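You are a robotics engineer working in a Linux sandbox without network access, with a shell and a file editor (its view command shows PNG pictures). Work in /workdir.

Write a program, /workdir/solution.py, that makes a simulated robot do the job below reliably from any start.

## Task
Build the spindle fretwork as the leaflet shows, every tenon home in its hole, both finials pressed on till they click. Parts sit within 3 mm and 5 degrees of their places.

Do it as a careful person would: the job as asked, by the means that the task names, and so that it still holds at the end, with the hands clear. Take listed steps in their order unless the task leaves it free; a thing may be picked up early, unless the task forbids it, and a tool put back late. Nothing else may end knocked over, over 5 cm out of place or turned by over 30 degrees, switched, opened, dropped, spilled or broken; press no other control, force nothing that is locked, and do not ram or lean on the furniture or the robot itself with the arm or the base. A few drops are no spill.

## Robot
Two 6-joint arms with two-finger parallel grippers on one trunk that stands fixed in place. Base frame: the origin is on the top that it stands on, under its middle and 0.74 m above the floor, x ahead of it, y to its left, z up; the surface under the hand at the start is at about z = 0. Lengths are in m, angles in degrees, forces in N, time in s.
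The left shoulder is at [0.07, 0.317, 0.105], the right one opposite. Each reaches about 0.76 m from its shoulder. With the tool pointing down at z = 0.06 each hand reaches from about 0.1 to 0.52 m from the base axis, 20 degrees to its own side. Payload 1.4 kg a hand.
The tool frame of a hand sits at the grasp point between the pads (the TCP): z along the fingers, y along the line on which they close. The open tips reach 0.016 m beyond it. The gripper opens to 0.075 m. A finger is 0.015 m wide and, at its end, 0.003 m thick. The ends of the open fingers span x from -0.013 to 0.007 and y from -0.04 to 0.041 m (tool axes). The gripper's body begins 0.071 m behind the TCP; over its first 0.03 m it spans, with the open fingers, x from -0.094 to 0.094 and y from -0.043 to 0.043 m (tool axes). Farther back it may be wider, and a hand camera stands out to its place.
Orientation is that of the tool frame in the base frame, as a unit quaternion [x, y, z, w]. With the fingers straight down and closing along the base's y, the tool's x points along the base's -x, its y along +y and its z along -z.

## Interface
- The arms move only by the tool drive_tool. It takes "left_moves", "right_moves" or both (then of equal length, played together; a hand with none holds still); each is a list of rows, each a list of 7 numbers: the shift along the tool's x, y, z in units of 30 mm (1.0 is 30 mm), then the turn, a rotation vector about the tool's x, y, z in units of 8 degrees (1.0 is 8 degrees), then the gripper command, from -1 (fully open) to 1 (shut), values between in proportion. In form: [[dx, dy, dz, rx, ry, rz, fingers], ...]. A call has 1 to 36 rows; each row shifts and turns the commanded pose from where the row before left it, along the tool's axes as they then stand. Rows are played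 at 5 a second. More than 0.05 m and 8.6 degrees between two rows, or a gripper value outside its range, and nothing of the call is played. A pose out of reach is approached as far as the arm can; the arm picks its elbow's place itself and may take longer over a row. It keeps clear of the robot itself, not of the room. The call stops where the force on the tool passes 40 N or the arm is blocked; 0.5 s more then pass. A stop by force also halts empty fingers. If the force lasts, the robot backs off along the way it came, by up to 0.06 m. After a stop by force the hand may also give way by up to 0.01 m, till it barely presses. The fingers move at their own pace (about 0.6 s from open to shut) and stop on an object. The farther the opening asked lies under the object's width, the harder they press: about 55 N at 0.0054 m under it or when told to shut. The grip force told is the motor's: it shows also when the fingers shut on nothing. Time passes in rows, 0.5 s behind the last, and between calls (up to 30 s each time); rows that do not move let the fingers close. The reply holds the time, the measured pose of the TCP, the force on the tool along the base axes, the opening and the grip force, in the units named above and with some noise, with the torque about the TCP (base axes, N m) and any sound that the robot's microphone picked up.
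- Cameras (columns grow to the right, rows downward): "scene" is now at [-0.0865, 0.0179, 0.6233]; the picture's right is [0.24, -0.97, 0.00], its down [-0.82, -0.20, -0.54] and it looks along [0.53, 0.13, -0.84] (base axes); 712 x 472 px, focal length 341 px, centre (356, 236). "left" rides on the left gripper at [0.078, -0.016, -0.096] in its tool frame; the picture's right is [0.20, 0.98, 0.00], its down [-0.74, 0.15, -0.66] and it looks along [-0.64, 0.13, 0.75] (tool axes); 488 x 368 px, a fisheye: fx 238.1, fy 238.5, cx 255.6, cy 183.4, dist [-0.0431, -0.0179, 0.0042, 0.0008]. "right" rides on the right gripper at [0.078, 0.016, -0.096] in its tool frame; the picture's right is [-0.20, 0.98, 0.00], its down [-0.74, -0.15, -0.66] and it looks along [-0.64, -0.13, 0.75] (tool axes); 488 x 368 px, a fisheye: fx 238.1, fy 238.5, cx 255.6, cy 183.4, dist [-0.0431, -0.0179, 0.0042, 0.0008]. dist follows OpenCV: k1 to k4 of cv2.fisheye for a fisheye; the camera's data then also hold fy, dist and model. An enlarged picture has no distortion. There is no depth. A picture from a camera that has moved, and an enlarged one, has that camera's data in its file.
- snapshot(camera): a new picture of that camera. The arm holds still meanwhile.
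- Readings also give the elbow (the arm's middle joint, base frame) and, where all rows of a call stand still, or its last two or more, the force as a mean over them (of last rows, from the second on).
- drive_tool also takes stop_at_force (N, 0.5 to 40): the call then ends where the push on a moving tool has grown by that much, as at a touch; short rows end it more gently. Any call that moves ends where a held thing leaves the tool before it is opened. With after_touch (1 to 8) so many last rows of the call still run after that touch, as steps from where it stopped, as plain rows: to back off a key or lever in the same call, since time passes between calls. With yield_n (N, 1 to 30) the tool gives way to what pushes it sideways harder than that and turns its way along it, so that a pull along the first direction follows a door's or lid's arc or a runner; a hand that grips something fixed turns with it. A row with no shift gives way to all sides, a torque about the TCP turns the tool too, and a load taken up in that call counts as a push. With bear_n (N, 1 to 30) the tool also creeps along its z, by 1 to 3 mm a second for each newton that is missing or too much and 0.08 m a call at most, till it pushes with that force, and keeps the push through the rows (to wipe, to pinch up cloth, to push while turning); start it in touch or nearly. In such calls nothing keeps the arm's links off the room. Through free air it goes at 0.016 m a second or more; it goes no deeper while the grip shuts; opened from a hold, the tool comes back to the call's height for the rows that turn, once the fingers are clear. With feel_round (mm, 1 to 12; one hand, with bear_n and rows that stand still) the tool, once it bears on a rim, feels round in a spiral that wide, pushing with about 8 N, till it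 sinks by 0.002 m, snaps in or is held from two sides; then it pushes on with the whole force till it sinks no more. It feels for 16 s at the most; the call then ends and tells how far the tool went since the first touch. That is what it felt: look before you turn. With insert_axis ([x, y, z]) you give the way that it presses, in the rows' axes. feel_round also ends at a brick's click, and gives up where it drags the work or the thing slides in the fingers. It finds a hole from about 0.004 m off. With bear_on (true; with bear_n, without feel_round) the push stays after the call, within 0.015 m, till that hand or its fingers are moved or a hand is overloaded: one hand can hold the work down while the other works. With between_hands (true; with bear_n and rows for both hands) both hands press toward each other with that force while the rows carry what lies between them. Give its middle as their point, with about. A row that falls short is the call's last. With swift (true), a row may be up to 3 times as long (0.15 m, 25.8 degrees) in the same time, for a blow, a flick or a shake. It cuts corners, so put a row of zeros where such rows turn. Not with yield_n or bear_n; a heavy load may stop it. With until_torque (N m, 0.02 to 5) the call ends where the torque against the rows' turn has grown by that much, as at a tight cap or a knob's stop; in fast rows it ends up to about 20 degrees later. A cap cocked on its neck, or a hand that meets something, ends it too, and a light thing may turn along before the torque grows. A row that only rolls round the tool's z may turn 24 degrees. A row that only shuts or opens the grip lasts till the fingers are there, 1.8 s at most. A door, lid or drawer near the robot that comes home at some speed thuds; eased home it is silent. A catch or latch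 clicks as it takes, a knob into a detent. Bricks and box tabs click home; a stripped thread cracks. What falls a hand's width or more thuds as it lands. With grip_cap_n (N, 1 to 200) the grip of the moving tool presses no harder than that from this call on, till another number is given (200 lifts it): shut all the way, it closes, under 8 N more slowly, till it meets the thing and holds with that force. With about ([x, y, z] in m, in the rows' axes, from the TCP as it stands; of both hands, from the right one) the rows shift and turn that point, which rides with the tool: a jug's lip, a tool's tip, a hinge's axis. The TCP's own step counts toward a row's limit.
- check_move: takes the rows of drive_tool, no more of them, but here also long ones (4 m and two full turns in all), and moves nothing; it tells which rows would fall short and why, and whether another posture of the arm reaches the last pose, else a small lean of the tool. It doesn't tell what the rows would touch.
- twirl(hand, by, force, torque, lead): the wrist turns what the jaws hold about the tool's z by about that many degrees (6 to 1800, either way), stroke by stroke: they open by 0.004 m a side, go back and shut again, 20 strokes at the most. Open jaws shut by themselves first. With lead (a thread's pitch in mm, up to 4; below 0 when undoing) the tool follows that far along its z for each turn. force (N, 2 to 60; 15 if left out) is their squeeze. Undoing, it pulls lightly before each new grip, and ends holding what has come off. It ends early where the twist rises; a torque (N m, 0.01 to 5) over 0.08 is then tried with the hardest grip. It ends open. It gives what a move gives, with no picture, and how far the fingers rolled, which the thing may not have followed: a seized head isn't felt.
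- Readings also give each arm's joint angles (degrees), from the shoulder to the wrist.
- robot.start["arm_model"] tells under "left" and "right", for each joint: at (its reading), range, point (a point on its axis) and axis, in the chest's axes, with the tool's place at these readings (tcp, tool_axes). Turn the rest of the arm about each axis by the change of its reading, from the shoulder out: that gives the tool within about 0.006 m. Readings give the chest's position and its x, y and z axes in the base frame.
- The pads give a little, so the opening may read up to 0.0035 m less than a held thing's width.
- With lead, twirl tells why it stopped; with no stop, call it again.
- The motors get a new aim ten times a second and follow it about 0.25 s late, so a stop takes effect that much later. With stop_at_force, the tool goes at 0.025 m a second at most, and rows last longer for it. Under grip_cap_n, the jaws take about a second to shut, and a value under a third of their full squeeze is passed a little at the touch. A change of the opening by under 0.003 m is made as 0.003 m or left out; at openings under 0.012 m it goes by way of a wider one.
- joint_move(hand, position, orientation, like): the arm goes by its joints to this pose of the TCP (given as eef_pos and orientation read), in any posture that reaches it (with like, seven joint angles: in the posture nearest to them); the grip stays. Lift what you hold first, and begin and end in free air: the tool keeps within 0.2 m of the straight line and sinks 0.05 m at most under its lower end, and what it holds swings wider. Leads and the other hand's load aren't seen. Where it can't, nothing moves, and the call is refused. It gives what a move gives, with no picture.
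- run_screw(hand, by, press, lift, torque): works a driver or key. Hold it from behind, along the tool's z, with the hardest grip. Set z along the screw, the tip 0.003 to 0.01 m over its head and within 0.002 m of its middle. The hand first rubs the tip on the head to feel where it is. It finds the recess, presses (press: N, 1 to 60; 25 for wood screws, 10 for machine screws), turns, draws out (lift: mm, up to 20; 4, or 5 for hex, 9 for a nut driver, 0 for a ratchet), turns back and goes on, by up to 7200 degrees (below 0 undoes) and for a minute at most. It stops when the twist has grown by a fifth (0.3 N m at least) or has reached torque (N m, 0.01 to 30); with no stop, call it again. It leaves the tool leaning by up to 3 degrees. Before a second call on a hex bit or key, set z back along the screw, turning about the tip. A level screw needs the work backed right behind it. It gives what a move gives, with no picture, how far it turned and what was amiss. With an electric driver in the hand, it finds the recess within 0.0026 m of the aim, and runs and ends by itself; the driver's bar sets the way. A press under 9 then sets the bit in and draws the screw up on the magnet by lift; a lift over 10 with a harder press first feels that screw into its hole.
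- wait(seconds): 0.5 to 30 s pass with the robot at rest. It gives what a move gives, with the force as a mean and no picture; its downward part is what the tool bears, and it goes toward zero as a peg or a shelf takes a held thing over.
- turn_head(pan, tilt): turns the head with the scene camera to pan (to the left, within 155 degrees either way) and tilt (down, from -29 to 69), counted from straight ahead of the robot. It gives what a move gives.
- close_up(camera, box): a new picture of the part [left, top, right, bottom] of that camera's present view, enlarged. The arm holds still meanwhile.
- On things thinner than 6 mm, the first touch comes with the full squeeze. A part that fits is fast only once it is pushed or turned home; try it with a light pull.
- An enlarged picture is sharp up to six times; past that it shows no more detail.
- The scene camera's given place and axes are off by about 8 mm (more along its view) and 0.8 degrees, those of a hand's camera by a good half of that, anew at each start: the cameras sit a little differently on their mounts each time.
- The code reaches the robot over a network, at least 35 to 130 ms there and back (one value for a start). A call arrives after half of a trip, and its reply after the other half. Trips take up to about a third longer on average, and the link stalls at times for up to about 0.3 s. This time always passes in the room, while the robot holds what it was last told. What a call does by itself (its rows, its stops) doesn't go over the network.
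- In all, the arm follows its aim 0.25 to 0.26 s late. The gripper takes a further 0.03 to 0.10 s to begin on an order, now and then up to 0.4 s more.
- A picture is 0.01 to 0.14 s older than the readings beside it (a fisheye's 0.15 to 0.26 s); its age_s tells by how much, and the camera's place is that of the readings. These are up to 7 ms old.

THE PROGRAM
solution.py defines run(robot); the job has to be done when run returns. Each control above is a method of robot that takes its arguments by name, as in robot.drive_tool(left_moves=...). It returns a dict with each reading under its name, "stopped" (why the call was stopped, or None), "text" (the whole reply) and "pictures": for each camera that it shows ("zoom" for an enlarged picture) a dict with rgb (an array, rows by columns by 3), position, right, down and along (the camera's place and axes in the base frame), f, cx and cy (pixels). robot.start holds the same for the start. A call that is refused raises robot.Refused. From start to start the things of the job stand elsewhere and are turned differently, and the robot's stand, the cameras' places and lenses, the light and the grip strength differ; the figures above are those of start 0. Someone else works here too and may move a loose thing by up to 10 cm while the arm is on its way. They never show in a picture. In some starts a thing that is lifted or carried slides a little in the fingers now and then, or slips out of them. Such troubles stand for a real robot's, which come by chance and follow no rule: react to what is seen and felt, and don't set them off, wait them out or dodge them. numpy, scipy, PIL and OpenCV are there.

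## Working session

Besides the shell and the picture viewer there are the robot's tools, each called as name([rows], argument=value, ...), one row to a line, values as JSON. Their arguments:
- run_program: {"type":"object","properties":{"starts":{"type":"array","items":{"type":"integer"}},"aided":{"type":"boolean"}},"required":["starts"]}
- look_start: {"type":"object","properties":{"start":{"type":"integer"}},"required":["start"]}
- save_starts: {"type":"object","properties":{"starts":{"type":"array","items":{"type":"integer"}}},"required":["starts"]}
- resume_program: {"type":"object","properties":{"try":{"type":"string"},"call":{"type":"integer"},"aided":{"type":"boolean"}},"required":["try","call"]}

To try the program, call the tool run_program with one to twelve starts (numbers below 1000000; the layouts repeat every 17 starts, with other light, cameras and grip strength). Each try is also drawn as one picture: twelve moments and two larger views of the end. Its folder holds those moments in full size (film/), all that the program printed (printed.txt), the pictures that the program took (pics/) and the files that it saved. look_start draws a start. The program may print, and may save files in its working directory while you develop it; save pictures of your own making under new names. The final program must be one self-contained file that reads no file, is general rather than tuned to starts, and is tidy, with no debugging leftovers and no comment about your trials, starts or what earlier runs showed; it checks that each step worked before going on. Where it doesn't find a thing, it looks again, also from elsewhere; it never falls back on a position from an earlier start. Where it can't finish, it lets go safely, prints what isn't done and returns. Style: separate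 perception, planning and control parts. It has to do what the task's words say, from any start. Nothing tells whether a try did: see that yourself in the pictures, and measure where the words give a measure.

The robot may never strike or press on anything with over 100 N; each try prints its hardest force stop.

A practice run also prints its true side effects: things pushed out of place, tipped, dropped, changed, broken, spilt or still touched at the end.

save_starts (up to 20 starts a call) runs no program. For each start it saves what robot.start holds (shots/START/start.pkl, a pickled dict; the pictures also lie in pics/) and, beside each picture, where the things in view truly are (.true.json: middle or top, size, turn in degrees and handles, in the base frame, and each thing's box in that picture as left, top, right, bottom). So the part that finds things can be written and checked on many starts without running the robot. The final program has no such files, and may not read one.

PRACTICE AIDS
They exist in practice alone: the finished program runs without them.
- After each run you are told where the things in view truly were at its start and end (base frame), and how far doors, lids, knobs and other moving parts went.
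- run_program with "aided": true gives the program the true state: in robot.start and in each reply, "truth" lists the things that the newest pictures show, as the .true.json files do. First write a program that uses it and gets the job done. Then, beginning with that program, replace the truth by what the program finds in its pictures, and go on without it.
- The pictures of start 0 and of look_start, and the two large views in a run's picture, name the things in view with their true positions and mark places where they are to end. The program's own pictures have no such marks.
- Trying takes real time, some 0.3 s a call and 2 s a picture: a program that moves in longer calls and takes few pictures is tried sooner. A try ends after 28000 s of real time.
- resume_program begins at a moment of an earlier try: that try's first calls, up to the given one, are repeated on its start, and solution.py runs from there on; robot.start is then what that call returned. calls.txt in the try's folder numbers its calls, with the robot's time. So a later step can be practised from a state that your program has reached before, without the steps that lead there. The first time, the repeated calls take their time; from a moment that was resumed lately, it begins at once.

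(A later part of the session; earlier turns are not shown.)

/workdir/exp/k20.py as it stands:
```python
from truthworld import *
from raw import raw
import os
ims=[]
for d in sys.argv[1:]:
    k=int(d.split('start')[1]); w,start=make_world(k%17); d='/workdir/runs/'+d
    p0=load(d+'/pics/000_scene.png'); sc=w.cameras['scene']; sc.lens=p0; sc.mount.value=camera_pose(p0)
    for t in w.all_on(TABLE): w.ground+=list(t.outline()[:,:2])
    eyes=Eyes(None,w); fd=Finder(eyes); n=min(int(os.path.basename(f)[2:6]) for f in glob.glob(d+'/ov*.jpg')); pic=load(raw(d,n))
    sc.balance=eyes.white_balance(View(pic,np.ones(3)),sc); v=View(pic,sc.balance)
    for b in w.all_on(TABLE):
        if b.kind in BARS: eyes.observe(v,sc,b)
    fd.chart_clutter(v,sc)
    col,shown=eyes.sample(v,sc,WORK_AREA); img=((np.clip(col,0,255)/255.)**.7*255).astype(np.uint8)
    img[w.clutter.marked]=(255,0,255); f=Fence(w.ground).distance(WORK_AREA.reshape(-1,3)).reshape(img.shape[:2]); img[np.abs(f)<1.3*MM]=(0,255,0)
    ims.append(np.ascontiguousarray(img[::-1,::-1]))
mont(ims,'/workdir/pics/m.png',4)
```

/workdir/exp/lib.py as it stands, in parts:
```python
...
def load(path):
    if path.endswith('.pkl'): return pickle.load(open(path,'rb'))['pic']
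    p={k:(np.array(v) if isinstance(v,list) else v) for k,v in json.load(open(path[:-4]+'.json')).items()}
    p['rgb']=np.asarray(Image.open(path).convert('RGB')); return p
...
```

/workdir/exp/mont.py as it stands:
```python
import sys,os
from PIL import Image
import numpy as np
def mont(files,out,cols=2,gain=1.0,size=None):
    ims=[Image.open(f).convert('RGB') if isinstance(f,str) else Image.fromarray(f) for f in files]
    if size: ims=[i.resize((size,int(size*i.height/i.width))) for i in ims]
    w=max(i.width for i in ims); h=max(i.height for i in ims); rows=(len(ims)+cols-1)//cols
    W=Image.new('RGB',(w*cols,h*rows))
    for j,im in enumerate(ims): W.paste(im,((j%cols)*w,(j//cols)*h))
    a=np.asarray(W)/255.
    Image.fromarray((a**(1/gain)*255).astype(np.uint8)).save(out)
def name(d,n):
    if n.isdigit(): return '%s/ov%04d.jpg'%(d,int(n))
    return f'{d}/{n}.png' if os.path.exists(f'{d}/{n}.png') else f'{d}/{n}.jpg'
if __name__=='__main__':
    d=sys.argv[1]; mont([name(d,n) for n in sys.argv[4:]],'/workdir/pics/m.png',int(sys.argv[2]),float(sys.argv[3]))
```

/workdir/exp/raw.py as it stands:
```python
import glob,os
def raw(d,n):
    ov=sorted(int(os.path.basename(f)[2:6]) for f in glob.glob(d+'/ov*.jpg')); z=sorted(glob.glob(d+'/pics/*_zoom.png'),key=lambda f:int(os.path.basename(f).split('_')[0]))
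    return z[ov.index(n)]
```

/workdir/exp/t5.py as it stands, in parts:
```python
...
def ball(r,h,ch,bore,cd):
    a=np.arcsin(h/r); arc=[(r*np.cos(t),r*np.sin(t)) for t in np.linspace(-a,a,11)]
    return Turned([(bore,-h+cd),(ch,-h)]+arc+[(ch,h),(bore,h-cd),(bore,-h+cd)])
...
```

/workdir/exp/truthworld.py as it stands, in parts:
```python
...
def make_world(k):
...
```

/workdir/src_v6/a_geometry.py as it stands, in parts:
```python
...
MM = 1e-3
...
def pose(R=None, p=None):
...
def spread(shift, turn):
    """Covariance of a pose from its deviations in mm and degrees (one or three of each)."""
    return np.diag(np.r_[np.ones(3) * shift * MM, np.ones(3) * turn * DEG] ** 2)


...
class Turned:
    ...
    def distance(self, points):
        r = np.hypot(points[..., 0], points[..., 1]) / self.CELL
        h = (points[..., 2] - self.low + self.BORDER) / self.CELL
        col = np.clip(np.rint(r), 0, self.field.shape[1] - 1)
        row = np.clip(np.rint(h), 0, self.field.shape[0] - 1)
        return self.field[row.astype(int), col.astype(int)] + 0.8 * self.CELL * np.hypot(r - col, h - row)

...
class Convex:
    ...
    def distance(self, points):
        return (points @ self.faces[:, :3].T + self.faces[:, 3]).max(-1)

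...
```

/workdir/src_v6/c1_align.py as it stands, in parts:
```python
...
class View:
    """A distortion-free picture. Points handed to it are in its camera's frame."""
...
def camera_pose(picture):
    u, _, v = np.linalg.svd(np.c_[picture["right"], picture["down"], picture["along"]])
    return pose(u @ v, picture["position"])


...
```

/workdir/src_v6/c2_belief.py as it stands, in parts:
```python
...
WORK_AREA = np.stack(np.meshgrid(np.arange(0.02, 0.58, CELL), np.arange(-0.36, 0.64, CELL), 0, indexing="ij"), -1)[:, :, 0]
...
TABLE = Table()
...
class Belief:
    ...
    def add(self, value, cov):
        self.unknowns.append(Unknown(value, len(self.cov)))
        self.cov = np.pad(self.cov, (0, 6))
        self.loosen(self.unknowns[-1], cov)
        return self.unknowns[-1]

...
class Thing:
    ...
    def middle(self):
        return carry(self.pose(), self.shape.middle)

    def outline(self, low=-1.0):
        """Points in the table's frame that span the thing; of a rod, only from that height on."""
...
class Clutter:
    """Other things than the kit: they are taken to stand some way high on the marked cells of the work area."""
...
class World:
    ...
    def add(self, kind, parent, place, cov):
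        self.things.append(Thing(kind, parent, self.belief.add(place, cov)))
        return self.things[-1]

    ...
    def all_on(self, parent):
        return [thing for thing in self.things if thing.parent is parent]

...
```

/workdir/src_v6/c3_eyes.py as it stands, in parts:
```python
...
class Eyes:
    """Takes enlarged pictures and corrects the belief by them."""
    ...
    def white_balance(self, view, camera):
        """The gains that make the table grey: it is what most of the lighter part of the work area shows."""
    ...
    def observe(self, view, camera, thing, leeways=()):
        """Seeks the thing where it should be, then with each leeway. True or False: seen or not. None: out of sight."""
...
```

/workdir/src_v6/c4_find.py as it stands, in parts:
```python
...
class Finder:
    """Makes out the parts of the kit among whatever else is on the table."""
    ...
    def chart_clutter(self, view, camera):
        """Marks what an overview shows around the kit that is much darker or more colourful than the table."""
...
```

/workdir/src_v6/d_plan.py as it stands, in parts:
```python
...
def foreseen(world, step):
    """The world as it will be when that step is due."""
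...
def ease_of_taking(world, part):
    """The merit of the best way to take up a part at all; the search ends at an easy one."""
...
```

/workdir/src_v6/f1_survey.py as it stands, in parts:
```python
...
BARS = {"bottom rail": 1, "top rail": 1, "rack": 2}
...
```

```bash
cd /workdir; grep -n "def chart_clutter" -A22 src/c4_find.py; cd exp; OMP_NUM_THREADS=1 python k20.py 030_start53 030_start49 030_start50 030_start51; cat k21.py; grep -i "ball" ../runs/030_start53/printed.txt | head
```

```text
99:    def chart_clutter(self, view, camera):
100-        """Marks what an overview shows around the kit that is much darker or more colourful than the table."""
101-        colours, shown = self.eyes.sample(view, camera, WORK_AREA)
102-        shown = unscreened(camera, WORK_AREA, shown, self.world.screens(camera))
103-        light = colours.mean(-1)
104-        odd = (light < 0.4 * np.median(light[shown])) | (np.ptp(colours, axis=-1) > 0.35 * light + 8)
105-        odd = cv2.morphologyEx(np.uint8(odd & shown), cv2.MORPH_OPEN, np.ones((4, 4))) > 0
106-        sides, feet = ConvexHull(self.world.ground).equations, [arm_foot(side) * [1, 1, 0] for side in SIDES]
107-        around = (WORK_AREA[..., :2] @ sides[:, :2].T + sides[:, 2]).max(-1) > 12 * MM
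108-        around &= np.min([FOOT.distance(WORK_AREA - foot) for foot in feet], axis=0) > 35 * MM
109-        around &= np.linalg.norm(WORK_AREA, axis=-1) > 0.1
110-        self.world.clutter = Clutter(np.where(shown, odd, self.world.clutter.marked) & around)
111-
112-    def adopt(self, camera, parent, guess, fit):
113-        kind, place, cov = guess
114-        thing = self.world.add(kind, parent, place, cov)
115-        self.eyes.accept(camera, thing, fit)
116-        if parent is TABLE:
117-            self.world.ground += list(thing.outline()[:, :2])
118-        return thing
119-
120-    def find_bar(self, view, camera, kind):
121-        """Seeks a rail or a rack in an overview and makes sure of it in a closer picture."""
# store a clutter map for each layout from the first overview of an earlier run
from truthworld import *
from raw import raw
import os
out={}
for d in sorted(glob.glob('/workdir/runs/02[568]_start*')):
    k=int(d.split('start')[1])%17
    if k in out: continue
    w,start=make_world(k); p0=load(d+'/pics/000_scene.png'); sc=w.cameras['scene']; sc.lens=p0; sc.mount.value=camera_pose(p0)
    for t in w.all_on(TABLE): w.ground+=list(t.outline()[:,:2])
    eyes=Eyes(None,w); fd=Finder(eyes); n=min(int(os.path.basename(f)[2:6]) for f in glob.glob(d+'/ov*.jpg')); pic=load(raw(d,n))
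    sc.balance=eyes.white_balance(View(pic,np.ones(3)),sc); v=View(pic,sc.balance)
    for b in w.all_on(TABLE):
        if b.kind in BARS: eyes.observe(v,sc,b)
    fd.chart_clutter(v,sc); out[k]=w.clutter.marked
    print(k,'nearest clutter to loose parts %.0f'%(min(w.clutter.distance(t.middle()[None])[0] for t in w.all_of('ball','finial'))/MM),end='; ')
pickle.dump(out,open('/workdir/exp/clutter.pkl','wb'))
Setback: no arm can bring a ball to its place.
Setback: no arm can bring a ball to its place.
Setback: no arm can bring a ball to its place.
Setback: no arm can bring a ball to its place.
Setback: no arm can bring a ball to its place.
Setback: no arm can bring a ball to its place.
Not done: the ball at hole 6, the top rail at hole 4, the finial at hole 1, the finial at hole 7
```

View /workdir/pics/m.png

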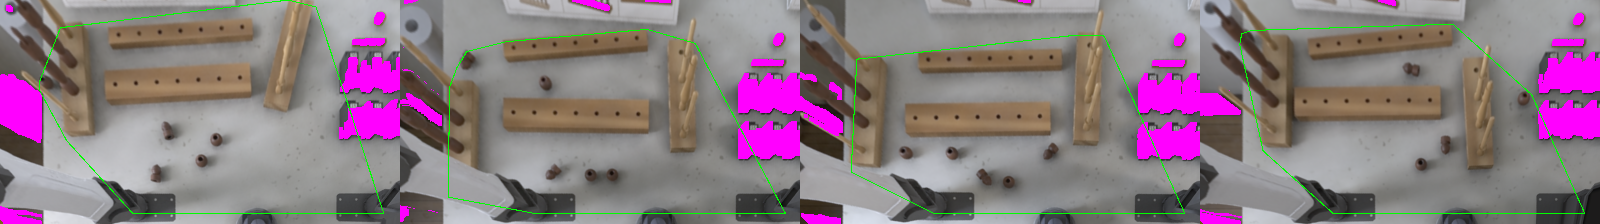

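View /workdir/runs/030_start53/ov0005.jpg

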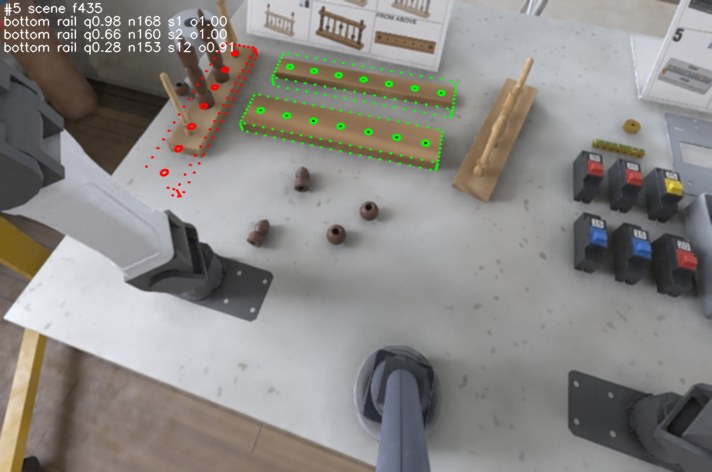

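```bash
cd /workdir/exp; cat > k22.py <<'EOF'
from truthworld import *
from raw import raw
import os
for d in sys.argv[1:]:
    k=int(d.split('start')[1]); w,start=make_world(k%17); d='/workdir/runs/'+d
    w.add('ball',TABLE,pose(p=(.364,.512,.013)),spread(1,1)); ball=w.things[-1]
    p0=load(d+'/pics/000_scene.png'); sc=w.cameras['scene']; sc.lens=p0; sc.mount.value=camera_pose(p0)
    for t in w.all_on(TABLE): w.ground+=list(t.outline()[:,:2])
    eyes=Eyes(None,w); fd=Finder(eyes); n=min(int(os.path.basename(f)[2:6]) for f in glob.glob(d+'/ov*.jpg')); pic=load(raw(d,n))
    sc.balance=eyes.white_balance(View(pic,np.ones(3)),sc); v=View(pic,sc.balance)
    for b in w.all_on(TABLE):
        if b.kind in BARS: eyes.observe(v,sc,b)
    fd.chart_clutter(v,sc); later=foreseen(w,('ball',4))
    print(d,'dist',w.clutter.distance(ball.middle()[None])/MM,'now',ease_of_taking(w,ball),'later',ease_of_taking(later,ball))
    w.clutter=Clutter(w.clutter.marked&(np.linalg.norm(WORK_AREA-ball.middle(),axis=-1)>.12)); later=foreseen(w,('ball',4))
    print('  cleared now',ease_of_taking(w,ball),'later',ease_of_taking(later,ball))
EOF
OMP_NUM_THREADS=1 python k22.py 030_start53 026_start19 028_start36; grep -h "pick left ball" ../runs/026_start19/log.txt ../runs/028_start36/log.txt; cat lib.py
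```

```text
/workdir/runs/030_start53 dist [32.618] now -4.561056964161908 later -2.483862716238311
  cleared now -2.5754183678859177 later -2.1679820345500262
/workdir/runs/026_start19 dist [32.618] now -4.5568687684745175 later -2.483862716238311
  cleared now -2.373528085559686 later -2.1679820345500262
/workdir/runs/028_start36 dist [36.118] now -3.237685483163308 later -2.738472006994075
  cleared now -2.5754183678859177 later -2.1679820345500262
#356 pick left ball tilt25 w29 merit -2.2 at [228.1 103.3  12.9]
#445 pick left ball tilt20 w29 merit -2.1 at [176.7 139.6  13. ]
#478 pick left ball tilt25 w29 merit -2.4 at [370.8 516.8  12.9]
#327 pick left ball tilt25 w29 merit -2.4 at [221.1  97.5  13. ]
#362 pick left ball tilt20 w29 merit -2.1 at [169.5 133.6  13. ]
#394 pick left ball tilt25 w29 merit -2.2 at [361.3 512.4  12.9]
import glob,pickle,json,sys,numpy as np
sys.path.insert(0,'/workdir/exp')
from mont import mont
from PIL import Image
np.set_printoptions(precision=4,suppress=True,linewidth=170)
exec(compile(''.join(open(f).read() for f in sorted(glob.glob('/workdir/src/[a-z]*.py'))),'/workdir/solution.py','exec'),globals())
def load(path):
    if path.endswith('.pkl'): return pickle.load(open(path,'rb'))['pic']
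    p={k:(np.array(v) if isinstance(v,list) else v) for k,v in json.load(open(path[:-4]+'.json')).items()}
    p['rgb']=np.asarray(Image.open(path).convert('RGB')); return p
def canvas(view): return ((np.clip(view.rgb,0,255)/255.)**0.75*255).astype(np.uint8).copy()
def paint(img,view,shape,T,screens=(),col=None):
    t=Trace(view,shape,T,screens)
    for q,k in zip(t.pixels,t.kinds): cv2.circle(img,tuple(np.round(q*16).astype(int)),12,col or [(0,255,0),(0,200,255),(255,255,0)][k],-1,cv2.LINE_AA,4)
    return img
```

```bash
cd /workdir; awk -F'[# ]' '$2>=318 && $2<=400' runs/030_start60/log.txt | grep -v "   try" | cut -c1-420
```

```text
#318    fit l low dowel q0.63 n153 s1 d1.2/0.2 
#318    fit l post q0.85 n216 s1 d0.4/0.1 
#318    fit l spindle q0.87 n172 s1 d0.3/0.1 
#318    fit l bottom rail q0.92 n27 s1 d0.1/0.2 
#318   judge left ball True h [-0.5] tip  home True  TRUE [345. 210.  67.] tilt 0
#318 == advance ball 4 t=580
#318 pick left ball tilt20 w29 merit -2.0 at [220.  111.6  13. ]
#320    fit l ball q0.96 n214 s0 d0.5/0.2 
#322    fit l ball q0.94 n217 s0 d0.4/0.2 
#326    fit l ball q0.90 n184 s1 d0.9/0.5 
#326 picked gap 26.7 off [ 0.7  0.  -0.5] axis 0.4
#326 == advance ball 4 t=593
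#326 put left ball tilt20 w29 merit -1.0 at [219.8 111.9  24. ] -> [331.9 300.2 109.1]
#328    fit l ball q0.83 n119 s6 d0.6/0.9 
#328    fit l high dowel q0.87 n149 s0 d0.7/0.2 
#328    fit l spindle q0.90 n146 s3 d0.5/0.4 
#328    fit l spindle q0.90 n137 s2 d0.5/0.2 
#328   over seat [ 1.1  0.1 88.7] lean 0.6 doubt 0.7
#333    fit l ball q0.85 n124 s4 d0.2/0.7 
#333    fit l high dowel q0.87 n155 s1 d0.9/0.2 
#333    fit l spindle q0.88 n153 s1 d0.3/0.2 
#333    fit l spindle q0.91 n143 s1 d0.3/0.2 
#333    fit l bottom rail q1.00 n25 s2 d0.5/0.1 
#333   over seat [ 0.7 -0.4 62.4] lean 0.6 doubt 0.5
#339   push end 67.0 firm inf most 7 -> 64.6 | 74.2:-1N(-0,0;0) 72.0:0N(-0,-1;0) 68.2:1N(-0,0;0) 65.9:0N(0,-0;0) 64.6:1N(0,0;0)
#353   push end 26.0 firm 4 most 22 -> 54.9 | 63.6:0N(0,0;0) 63.2:6N(1,0;0) 63.2:7N(0,-1;0) 62.7:9N(-0,0;0) 62.4:11N(-1,1;1) 61.9:15N(-2,-1;0) 60.8:16N(-3,-1;1) 59.1:16N(-1,1;1) 57.6:20N(2,-0;1) 55.2:20N(2,-1;1) 52.0:21N(3,-0;1) 49.2:26N(12,-1;3) 55.1:10N(21,-1;5)
#356    fit l high dowel q0.78 n190 s2 d1.7/0.1 
#356    fit l spindle q0.88 n186 s2 d0.4/0.4 
#356    fit l spindle q0.88 n193 s3 d0.8/0.3 
#356   judge left ball None h [51.4] tip  home False  TRUE [333. 311. 169.] tilt 13
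#357    fit s high dowel q0.82 n208 s2 d0.8/0.2 
#357    fit s spindle q0.87 n191 s3 d0.3/0.2 
#357    fit s spindle q0.93 n215 s1 d0.4/0.1 
#357    fit s bottom rail q1.00 n36 s1 d0.3/0.0 
#357   judge scene ball None h [51.3] tip  home False  TRUE [333. 311. 169.] tilt 13
#357 == advance ball 4 t=645
#357 pick left ball tilt30 w29 merit -2.9 at [106.1 469.1  13. ]
#359    fit l ball q0.69 n207 s1 d0.7/0.4 
#359    fit l ball+ q0.69 n207 s1 d0.7/0.4 
#361    fit l ball q0.61 n211 s1 d0.7/0.1 
#361    fit l ball+ q0.61 n211 s0 d0.7/0.2 
#365    fit l ball q0.58 n177 s2 d1.7/1.5 
#365    fit l ball+ q0.56 n174 s1 d2.3/0.7 
#365 picked gap 28.3 off [-0.8  0.2  1.2] axis 1.5
#365 == advance ball 4 t=661
#365 put left ball tilt30 w29 merit -0.9 at [106.2 470.8  23.5] -> [332.  299.1 109.2]
#367    fit l ball q0.83 n93 s5 d1.2/0.6 
#367    fit l ball q0.79 n98 s61 d14.6/0.6 NO
#367    fit l high dowel q0.73 n129 s1 d1.3/0.2 
#367    fit l spindle q0.89 n116 s0 d0.4/0.1 
#367    fit l ball q0.37 n84 s8 d2.9/0.6 NO
#367   over seat [-0.9  2.7 91.6] lean 0.3 doubt 0.8
#369    fit l ball q0.72 n88 s5 d0.4/0.8 
#369    fit l ball+ q0.74 n81 s4 d1.8/3.2 
#369    fit l ball q0.83 n63 s39 d8.5/1.2 NO
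#369    fit l high dowel q0.76 n125 s17 d3.9/0.4 
#369    fit l spindle q0.32 n124 s16 d1.6/0.3 NO
#369    fit l ball q0.84 n64 s36 d7.0/0.9 NO
#369    fit l spindle q0.32 n124 s16 d1.6/0.3 NO
#369    fit l spindle+ q0.88 n122 s39 d5.0/2.1 NO
#369   over seat [ -1.6 -13.1  70.3] lean 4.3 doubt 0.7
#371    fit l ball q0.72 n88 s3 d0.3/0.6 
#371    fit l ball+ q0.76 n88 s3 d0.8/4.0 
#371    fit l ball q0.71 n65 s29 d6.9/0.4 NO
#371    fit l high dowel q0.68 n143 s10 d1.6/0.3 
#371    fit l spindle q0.21 n125 s5 d1.1/0.1 NO
#371    fit l ball q0.71 n66 s38 d7.3/0.6 NO
#371    fit l spindle q0.21 n125 s5 d1.1/0.1 NO
#371    fit l spindle+ q0.84 n121 s81 d6.4/2.4 NO
#371   over seat [ -1.6 -12.3  70.3] lean 3.3 doubt 0.7
#373    fit l ball q0.72 n94 s6 d0.3/1.1 
#373    fit l ball+ q0.73 n92 s1 d0.6/2.6 
#373    fit l ball q0.41 n74 s30 d6.0/0.6 NO
#373    fit l high dowel q0.46 n149 s6 d1.0/0.3 NO
#373    fit l spindle q0.18 n133 s1 d0.4/0.1 NO
#373    fit l ball q0.41 n74 s30 d6.0/0.6 NO
#373    fit l high dowel q0.46 n149 s6 d1.0/0.3 NO
#373    fit l high dowel+ q0.46 n149 s1 d1.1/0.6 NO
#373    fit l spindle q0.13 n130 s3 d0.7/0.2 NO
#373    fit l spindle+ q0.34 n126 s21 d3.9/2.2 NO
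#373   over seat [-0.  -7.8 66.6] lean 1.4 doubt 0.7
#375    fit l ball q0.27 n114 s1 d0.3/0.2 NO
#375    fit l ball+ q0.62 n108 s2 d3.0/1.6 
#375    fit l ball+ q0.59 n87 s16 d2.9/14.1 
#375    fit l ball q0.25 n40 s0 d0.4/0.0 NO
#375    fit l high dowel q0.20 n159 s7 d0.9/0.3 NO
#375    fit l spindle q0.03 n90 s0 d0.2/0.1 NO
#375    fit l ball q0.25 n40 s0 d0.4/0.0 NO
#375    fit l high dowel q0.20 n159 s7 d0.9/0.3 NO
#375    fit l high dowel+ q0.73 n124 s49 d9.0/5.3 NO
#375    fit l spindle q0.03 n90 s0 d0.2/0.1 NO
#375    fit l spindle+ q0.78 n78 s60 d6.1/2.8 NO
#376    fit s ball q0.26 n40 s1 d0.9/0.1 NO
#376    fit s ball q0.18 n40 s25 d5.4/0.3 NO
#376    fit s high dowel q0.13 n169 s2 d0.5/0.1 NO
#376    fit s spindle q0.95 n192 s0 d0.1/0.1 
#376    fit s ball q0.18 n40 s25 d5.4/0.3 NO
#376    fit s high dowel q0.13 n169 s2 d0.5/0.1 NO
#376    fit s high dowel+ q0.80 n179 s8 d3.9/3.3 
#376   over seat [-7.6 -2.4 65. ] lean 3.5 doubt 1.1
#378    fit l ball q0.59 n103 s0 d0.2/0.3 
#378    fit l ball+ q0.59 n100 s0 d0.4/0.4 
#378    fit l ball q0.19 n34 s4 d2.6/0.1 NO
#378    fit l high dowel q0.20 n158 s6 d1.5/0.5 NO
#378    fit l spindle q0.88 n138 s112 d9.1/0.5 NO
#378    fit l ball q0.19 n34 s4 d2.6/0.1 NO
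#378    fit l high dowel q0.20 n158 s6 d1.5/0.5 NO
#378    fit l high dowel+ q0.73 n118 s53 d9.7/4.7 NO
#378    fit l spindle q0.88 n138 s112 d9.1/0.5 NO
#378    fit l spindle+ q0.84 n138 s67 d8.7/1.2 NO
#379    fit s ball q0.25 n36 s2 d1.3/0.0 NO
#379    fit s ball q0.14 n37 s12 d3.8/0.0 NO
#379    fit s high dowel q0.13 n173 s0 d0.1/0.1 NO
#379    fit s spindle q0.95 n190 s0 d0.1/0.0 
#379    fit s bottom rail q0.96 n26 s1 d0.3/0.0 
#379    fit s ball q0.14 n37 s12 d3.7/0.0 NO
#379    fit s high dowel q0.14 n174 s0 d0.1/0.1 NO
#379    fit s high dowel+ q0.86 n167 s7 d4.0/3.2 
#379   over seat [-5.9 -2.2 63.1] lean 4.4 doubt 1.4
#380 TROUBLE in line_up the ball cannot be lined up with its place
#380 == get_ready
#381    fit l ball q0.64 n177 s1 d0.3/0.2 
#381    fit l ball+ q0.62 n186 s2 d0.4/3.4 
#383    fit l ball q0.56 n161 s0 d0.1/0.1 
#383    fit l ball+ q0.56 n160 s0 d0.1/0.2 
#385    fit s bottom rail q0.88 n244 s116 d2.6/1.1 NO
#385    fit s bottom rail+ q0.86 n249 s5 d3.4/1.2 
#386    fit s top rail q0.92 n239 s0 d0.1/0.0 
#387    fit s rack q0.83 n205 s1 d0.6/0.2 
#388    fit s rack q0.76 n182 s3 d0.9/0.2 
#388    fit s rack+ q0.76 n182 s3 d0.9/0.2 
#389    fit s finial q0.90 n146 s0 d0.1/0.1 
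#390    fit s finial q0.81 n80 s0 d0.1/0.2 
#390 search {}
#390 == review
#392    fit s bottom rail q0.91 n201 s2 d0.3/0.2 
#392   judge scene post True h [-0.] tip [-0.1 -0.7] home True  TRUE [345. 159.  95.] tilt 0
#392   judge scene post True h [0.] tip [ 0.3 -0.7] home True  TRUE [316. 458.  95.] tilt 0
#392   judge scene spindle True h [-0.2] tip [ 0.1 -1. ] home True  TRUE [335. 258.  86.] tilt 0
#392   judge scene spindle True h [-0.2] tip [-0.1 -1.6] home True  TRUE [326. 358.  86.] tilt 0
#392   judge scene low dowel True h [0.2] tip [-0.4 -1.6] home True  TRUE [340. 209.  86.] tilt 0
#392   judge scene low dowel True h [3.4] tip [ 6.4 -5.5] home False  TRUE [326. 413.  87.] tilt 6
#392   judge scene high dowel True h [0.1] tip [-0.4  0.6] home True  TRUE [330. 308.  86.] tilt 0
#392   judge scene ball True h [-0.1] tip  home True  TRUE [341. 209.  67.] tilt 0
#392 open [('low dowel', 6), ('ball', 4), ('ball', 6)]
#392 search {}
#393 RESULT bott 9, post 10, low  10, spin 10, high 10, spin 9, low  13, post 10, ball 8, ball 19, ball 10, top  10, fini 10, fini 10, rack 9
#393 == advance low dowel 6 t=689
#393 put left ball tilt30 w29 merit -1.1 at [175.6 439.8 316.9] -> [190. 450.  13.]
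#395    fit l ball q0.52 n164 s0 d0.1/0.2 NO
#395    fit l ball+ q0.53 n167 s0 d0.1/1.6 NO
#395    fit l ball+ q0.51 n138 s6 d0.1/14.1 NO
#395    fit l ball+ q0.93 n137 s35 d0.6/19.7 NO
#396 TROUBLE in sight_held the ball is not in the fingers as it should be
```

```bash
cd /workdir; python exp/mont.py runs/030_start60 4 1.3 333 356 357 367; for d in runs/030_start* runs/028_start*; do awk -v d=$d '/put .* ball/{b=1;t=$5} /put .* (post|spindle|dowel|rail|finial)/{b=0} /press /{b=0} b&&/push end .* firm 4 most 22/{s=""; for(i=12;i<=NF;i++){split($i,a,":"); split(a[2],c,"N"); s=s" "int(a[1])":"c[1]}; p=substr(d,6)" "$1" "t" ->"$10" |"s} b&&/judge/&&p{print p, "=>",$5,$7,$8,$(NF-2),$NF; p=""}' $d/log.txt; done | cut -c1-230
```

```text
030_start48 #383 tilt25 ->62.6 | 105:4 105:3 105:3 104:3 104:8 103:8 103:13 99:15 98:13 96:15 93:15 91:15 87:14 83:15 76:15 67:14 66:14 65:14 60:12 60:13 59:13 61:1 => True [65.6] tip 133.] 2
030_start48 #456 tilt20 ->23.8 | 62:1 60:1 56:1 53:1 45:1 36:1 28:1 24:1 23:-1 => True [-0.1] tip 109.] 0
030_start48 #499 tilt25 ->65.0 | 105:4 105:4 105:4 105:6 104:8 104:12 102:16 100:15 98:16 96:16 89:16 82:16 74:16 67:16 66:16 63:16 61:16 63:4 => True [63.8] tip 131.] 2
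030_start49 #323 tilt20 ->66.1 | 105:-1 104:1 103:5 103:6 102:8 102:8 101:13 101:17 98:17 96:17 94:17 90:17 86:17 78:16 69:17 66:16 63:12 63:13 63:12 63:13 63:15 64:3 => True [67.7] tip 135.] 2
030_start49 #405 tilt20 ->23.7 | 63:0 63:3 62:9 62:8 61:11 60:15 58:13 57:15 55:15 51:15 46:15 39:15 30:15 24:15 23:14 22:15 20:15 22:1 => True [22.3] tip 131.] 2
030_start49 #476 tilt16 ->65.6 | 106:1 105:7 105:7 105:11 104:14 103:16 101:15 100:15 96:16 91:16 84:17 76:16 67:16 66:16 64:16 63:16 61:17 63:7 => True [63.5] tip 130.] 1
030_start50 #308 tilt20 ->65.8 | 104:1 102:1 99:1 94:1 86:1 77:1 69:0 67:-0 65:-1 => True [0.2] tip 67.] 0
030_start50 #348 tilt20 ->23.6 | 62:1 60:1 57:1 50:1 43:1 36:1 27:1 25:1 23:-1 => True [-0.7] tip 109.] 1
030_start50 #383 tilt20 ->65.2 | 105:0 102:1 99:1 93:1 87:1 79:1 71:1 66:0 65:1 => True [-0.7] tip 67.] 1
030_start51 #400 tilt25 ->65.0 | 105:1 102:1 99:1 94:1 87:1 79:1 70:1 67:1 65:1 => True [-0.2] tip 67.] 0
030_start51 #455 tilt30 ->22.3 | 64:3 64:3 64:3 64:7 64:6 63:9 63:12 60:13 59:16 59:17 58:18 53:19 50:19 49:18 46:19 43:20 39:19 35:19 32:19 29:20 25:19 24:19 22:19 21:19 18:19 23:6 => True [24.] tip 133.] 1
030_start51 #540 tilt25 ->65.8 | 104:0 102:0 98:1 93:1 85:1 78:1 70:0 67:1 65:1 => True [-0.4] tip 67.] 1
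030_start53 #375 tilt25 ->63.0 | 106:1 104:-1 102:2 102:6 101:8 100:9 97:10 95:11 93:11 91:10 88:10 85:9 82:11 78:11 75:10 66:11 65:10 62:9 62:9 61:8 62:3 => True [62.5] tip 130.] 2
030_start53 #433 tilt20 ->24.1 | 61:1 60:1 59:1 56:0 53:1 48:1 39:1 32:1 24:1 => True [-0.1] tip 109.] 0
030_start54 #309 tilt20 ->66.3 | 104:1 103:3 102:10 102:12 101:13 100:14 98:13 96:14 92:14 87:13 79:13 72:14 66:14 64:13 63:13 64:4 => True [64.6] tip 132.] 1
030_start54 #390 tilt20 ->24.0 | 64:1 63:4 63:7 62:7 62:12 61:14 60:14 57:14 55:14 54:15 52:16 49:16 47:15 45:18 40:18 32:17 25:18 23:18 22:18 20:18 19:19 22:9 => True [23.] tip 132.] 3
030_start54 #465 tilt20 ->65.3 | 106:-0 105:7 105:8 104:13 103:14 102:14 101:16 98:16 96:13 93:15 88:15 82:16 73:16 66:16 64:16 64:16 61:14 61:13 62:15 61:15 62:3 => True [62.9] tip 130.] 2
030_start55 #343 tilt25 ->65.5 | 104:1 102:1 99:1 93:-1 85:1 77:1 70:1 66:1 65:1 => True [-0.8] tip 67.] 0
030_start55 #388 tilt20 ->24.2 | 64:-1 63:4 63:6 63:5 63:11 62:12 62:14 61:17 59:18 58:18 55:18 52:18 47:17 40:18 31:17 25:18 23:17 20:18 20:18 21:3 => True [21.7] tip 131.] 2
030_start55 #452 tilt25 ->66.4 | 104:1 101:1 99:1 93:1 86:1 78:1 70:1 66:1 => True [-0.1] tip 67.] 1
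030_start56 #306 tilt25 ->65.8 | 104:1 103:1 99:1 95:1 88:1 79:1 71:-1 67:1 65:-1 => True [0.] tip 67.] 0
030_start56 #356 tilt30 ->19.4 | 63:2 63:3 63:5 63:4 63:5 62:8 62:10 61:15 59:16 58:16 55:17 54:18 51:18 48:18 44:18 36:18 28:19 24:18 22:18 22:19 18:18 16:18 15:18 15:17 21:3 => True [22.3] tip 132.] 2
030_start56 #450 tilt20 ->96.6 | 106:4 106:6 105:8 105:12 104:13 103:19 100:15 99:16 98:18 96:19 95:19 94:20 92:21 91:23 96:9 => None [98.4] tip 169.] 14
030_start59 #358 tilt20 ->63.3 | 106:2 105:2 105:8 105:6 104:11 104:13 100:14 99:14 98:13 94:15 92:15 90:13 86:14 81:15 74:14 66:14 64:14 64:13 61:13 61:14 60:14 60:14 62:2 => True [62.6] tip 130.] 1
030_start59 #445 tilt25 ->20.2 | 63:3 63:3 63:4 63:6 62:10 62:13 61:14 60:15 56:15 54:15 52:15 47:15 43:15 36:15 28:15 24:15 23:15 22:15 18:15 18:14 17:14 17:14 17:13 19:3 => True [19.5] tip 128.] 1
030_start59 #512 tilt25 ->66.3 | 105:1 104:-1 100:1 95:1 87:1 79:1 72:0 66:1 => True [-0.4] tip 67.] 1
030_start60 #315 tilt25 ->65.6 | 105:1 103:-0 100:1 94:1 87:1 79:-1 70:0 67:1 65:1 => True [-0.5] tip 67.] 0
030_start60 #353 tilt20 ->54.9 | 63:0 63:6 63:7 62:9 62:11 61:15 60:16 59:16 57:20 55:20 52:21 49:26 55:10 => None [51.4] tip 169.] 13
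030_start60 #622 tilt20 ->65.4 | 105:-1 102:1 100:1 94:1 86:1 79:1 71:1 66:1 65:0 => True [0.1] tip 67.] 0
030_start61 #346 tilt20 ->64.2 | 104:1 102:1 99:1 94:1 86:1 78:1 70:0 67:0 66:-0 64:1 => True [-0.9] tip 67.] 1
030_start61 #397 tilt25 ->19.5 | 63:3 62:-0 62:1 62:4 62:6 61:9 61:10 59:15 59:15 58:19 54:19 52:17 51:19 48:20 45:22 38:19 36:18 33:19 30:19 26:19 23:20 22:19 21:19 17:19 16:19 15:19 15:18 19:3 => True [20.1] tip 129.] 1
030_start61 #481 tilt20 ->63.9 | 105:-1 105:6 105:5 104:8 104:12 103:13 102:15 101:16 98:16 95:16 91:16 83:16 75:16 67:16 66:16 63:16 63:16 60:16 60:16 62:1 => True [62.2] tip 129.] 0
030_start64 #451 tilt20 ->65.8 | 106:1 104:1 104:5 104:6 103:8 103:8 102:14 101:14 101:18 99:19 97:18 95:18 91:18 86:18 79:19 71:18 66:19 65:19 63:18 62:18 64:4 => True [64.9] tip 132.] 1
030_start64 #524 tilt30 ->22.6 | 63:1 60:2 57:2 53:1 45:2 37:1 29:1 25:1 24:1 22:1 => True [-0.2] tip 109.] 1
030_start64 #600 tilt20 ->66.4 | 105:4 105:6 105:10 104:13 103:13 101:13 100:15 97:15 96:14 93:12 92:12 91:16 89:15 88:19 88:20 85:21 84:22 82:22 80:23 77:17 75:20 73:20 69:20 66:17 64:18 63:16 64:1 => True [75.9] tip 143.] 2
028_start32 #326 tilt20 ->66.2 | 106:2 105:6 105:7 104:9 102:13 101:13 99:13 98:13 95:13 93:14 87:13 80:13 72:13 66:13 65:13 63:13 64:5 => True [64.4] tip 131.] 1
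028_start32 #411 tilt16 ->23.9 | 62:1 60:4 60:9 60:14 59:14 59:18 58:19 57:19 55:18 53:19 50:18 45:19 37:19 29:18 24:18 24:18 22:18 21:17 19:19 20:4 => True [21.2] tip 130.] 1
028_start32 #479 tilt12 ->66.3 | 105:1 104:1 101:-1 97:1 92:1 85:1 77:1 69:1 67:1 66:-1 => True [-0.9] tip 67.] 0
028_start33 #315 tilt20 ->66.4 | 104:-0 101:1 98:-0 93:1 85:1 78:1 69:1 68:-0 66:1 => True [-0.7] tip 67.] 1
028_start33 #350 tilt20 ->24.3 | 63:-1 62:1 59:1 58:1 55:1 50:1 41:1 33:1 25:1 24:0 => True [-0.2] tip 109.] 1
028_start33 #395 tilt20 ->64.9 | 105:4 105:5 105:8 105:9 104:14 103:13 103:14 101:18 100:17 97:18 94:17 90:17 82:18 74:18 65:18 64:17 63:18 62:17 61:17 61:16 64:9 => True [64.9] tip 132.] 2
028_start34 #369 tilt20 ->65.9 | 104:1 103:3 102:7 102:6 101:10 100:12 98:10 97:12 95:12 91:12 86:12 80:12 72:11 66:11 64:12 63:11 64:2 => True [64.3] tip 131.] 0
028_start34 #450 tilt25 ->23.2 | 64:3 64:4 63:6 63:9 62:12 59:12 57:10 55:12 52:12 51:12 49:12 45:12 41:12 32:12 25:12 24:12 22:12 20:12 21:2 => True [21.5] tip 130.] 1
028_start34 #515 tilt25 ->66.3 | 105:1 103:1 99:0 95:1 87:0 79:1 71:1 66:1 => True [-0.8] tip 67.] 1
028_start36 #359 tilt25 ->66.0 | 104:1 102:1 100:1 95:1 86:1 80:1 71:-0 66:1 => True [-0.5] tip 67.] 0
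028_start36 #391 tilt20 ->23.6 | 63:0 61:1 57:1 52:1 45:1 37:1 30:0 23:1 => True [-0.6] tip 109.] 0
028_start36 #433 tilt25 ->64.4 | 106:1 106:3 105:4 105:5 105:6 104:10 104:9 101:10 99:10 97:11 93:11 88:11 80:11 72:11 67:11 66:10 64:11 62:11 63:5 => True [62.9] tip 130.] 1
028_start37 #350 tilt20 ->65.8 | 106:1 105:0 103:-1 100:1 98:1 96:1 92:1 90:1 86:1 77:1 69:1 66:1 65:1 => True [-0.3] tip 67.] 2
028_start37 #394 tilt20 ->24.2 | 63:4 62:9 62:9 61:11 60:14 60:17 58:18 56:17 54:18 50:18 45:17 37:18 29:18 24:18 23:18 21:18 20:18 22:12 => True [23.5] tip 133.] 1
028_start37 #461 tilt16 ->64.9 | 103:1 101:1 98:1 93:1 85:1 78:1 70:1 67:-0 64:1 => True [0.6] tip 67.] 0
028_start38 #315 tilt25 ->65.9 | 105:1 102:1 97:1 93:1 86:1 78:1 70:1 67:1 65:1 => True [-0.7] tip 67.] 1
028_start38 #365 tilt20 ->22.8 | 64:-1 64:2 63:7 63:7 63:9 62:12 60:12 57:12 55:11 52:12 47:12 40:13 32:13 26:12 24:12 22:12 20:11 21:3 => True [21.3] tip 130.] 1
028_start38 #439 tilt25 ->65.2 | 105:1 104:1 104:6 104:5 103:9 103:12 100:12 98:12 97:13 96:13 93:13 89:14 85:14 81:14 73:13 65:13 64:13 62:12 63:6 => True [63.] tip 130.] 2
028_start39 #315 tilt25 ->65.8 | 104:1 101:1 98:1 93:1 86:1 78:1 71:1 65:1 => True [-0.2] tip 67.] 0
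028_start39 #355 tilt30 ->24.2 | 64:3 63:2 64:3 63:6 62:7 62:10 61:11 59:12 57:14 54:14 48:14 41:14 33:14 26:14 24:14 22:14 21:14 23:1 => True [23.] tip 132.] 2
028_start39 #444 tilt20 ->64.9 | 106:4 105:7 105:11 104:12 101:12 98:12 96:12 91:12 83:11 76:12 67:12 65:12 64:12 62:11 63:6 => True [63.4] tip 130.] 1
028_start42 #411 tilt20 ->64.0 | 105:1 105:3 104:4 104:9 104:6 103:12 101:11 100:11 98:12 95:12 89:12 81:12 74:11 65:12 65:12 62:12 62:12 62:10 62:4 => True [63.7] tip 131.] 1
028_start42 #479 tilt25 ->23.8 | 63:4 63:4 63:5 63:6 63:8 62:12 62:14 59:16 57:15 55:16 51:14 46:16 38:16 31:16 24:16 22:16 20:16 22:5 => True [22.9] tip 132.] 1
028_start42 #543 tilt25 ->66.1 | 105:1 102:1 97:1 93:-1 86:1 78:1 70:1 67:1 66:-0 => True [-0.3] tip 67.] 1
028_start43 #333 tilt25 ->65.4 | 106:1 103:1 100:1 95:1 87:1 79:1 71:1 66:1 65:1 => True [-0.4] tip 67.] 1
028_start43 #376 tilt25 ->23.1 | 64:2 63:5 63:4 63:7 63:9 62:12 61:15 59:15 57:16 53:16 49:15 41:15 33:15 26:15 24:15 23:16 21:16 19:15 21:2 => True [21.5] tip 131.] 1
028_start43 #450 tilt20 ->64.7 | 105:-0 105:5 105:5 104:8 104:9 104:13 103:13 101:12 98:13 95:13 90:12 82:13 74:13 68:13 65:13 64:13 62:12 62:12 62:13 63:1 => True [62.8] tip 130.] 1
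028_start44 #365 tilt25 ->65.8 | 105:1 103:1 101:-0 97:1 92:1 85:0 77:-0 68:1 66:1 65:1 => True [-0.2] tip 67.] 1
028_start44 #405 tilt25 ->50.9 | 64:2 62:1 62:5 61:1 61:7 60:6 60:10 59:13 55:13 54:13 53:17 52:19 51:20 49:20 48:22 45:24 53:8 => True [60.5] tip 169.] 12
028_start44 #592 tilt20 ->66.4 | 106:2 106:6 106:7 105:7 105:9 104:14 104:17 102:17 100:17 98:18 95:18 89:17 82:17 73:17 67:17 65:17 64:17 62:18 64:4 => True [64.3] tip 131.] 0
028_start46 #329 tilt20 ->63.0 | 106:3 105:6 105:7 105:9 104:9 103:14 101:12 99:14 98:14 94:14 88:13 82:14 73:13 67:14 65:13 64:13 62:14 61:14 60:12 60:13 62:2 => True [62.1] tip 129.] 1
028_start46 #411 tilt25 ->23.9 | 65:0 63:3 63:5 63:5 62:6 61:7 61:13 60:13 59:14 56:16 54:15 52:16 49:17 44:17 36:16 28:18 24:18 23:17 22:17 20:17 24:5 => True [24.2] tip 133.] 2
028_start46 #495 tilt12 ->65.6 | 106:3 106:7 105:5 105:10 104:12 104:17 103:16 103:18 102:17 100:18 98:16 96:17 93:18 88:17 80:17 72:17 66:18 65:18 63:17 62:16 63:3 => True [64.] tip 131.] 1
028_start47 #327 tilt20 ->74.5 | 106:-0 105:2 105:6 105:5 104:10 104:10 103:14 102:17 102:17 99:17 97:17 95:18 91:18 87:19 82:20 77:21 69:24 74:7 => True [88.8] tip 156.] 3
028_start47 #443 tilt20 ->23.6 | 63:3 63:6 62:7 60:12 59:12 57:12 53:11 49:12 41:12 33:12 24:12 23:12 21:11 22:6 => True [22.9] tip 132.] 1
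028_start47 #549 tilt20 ->66.2 | 105:2 104:5 104:6 103:7 102:10 100:11 97:11 96:11 92:12 91:10 89:11 85:12 80:11 73:12 66:11 65:10 63:11 65:1 => True [65.7] tip 133.] 2
```

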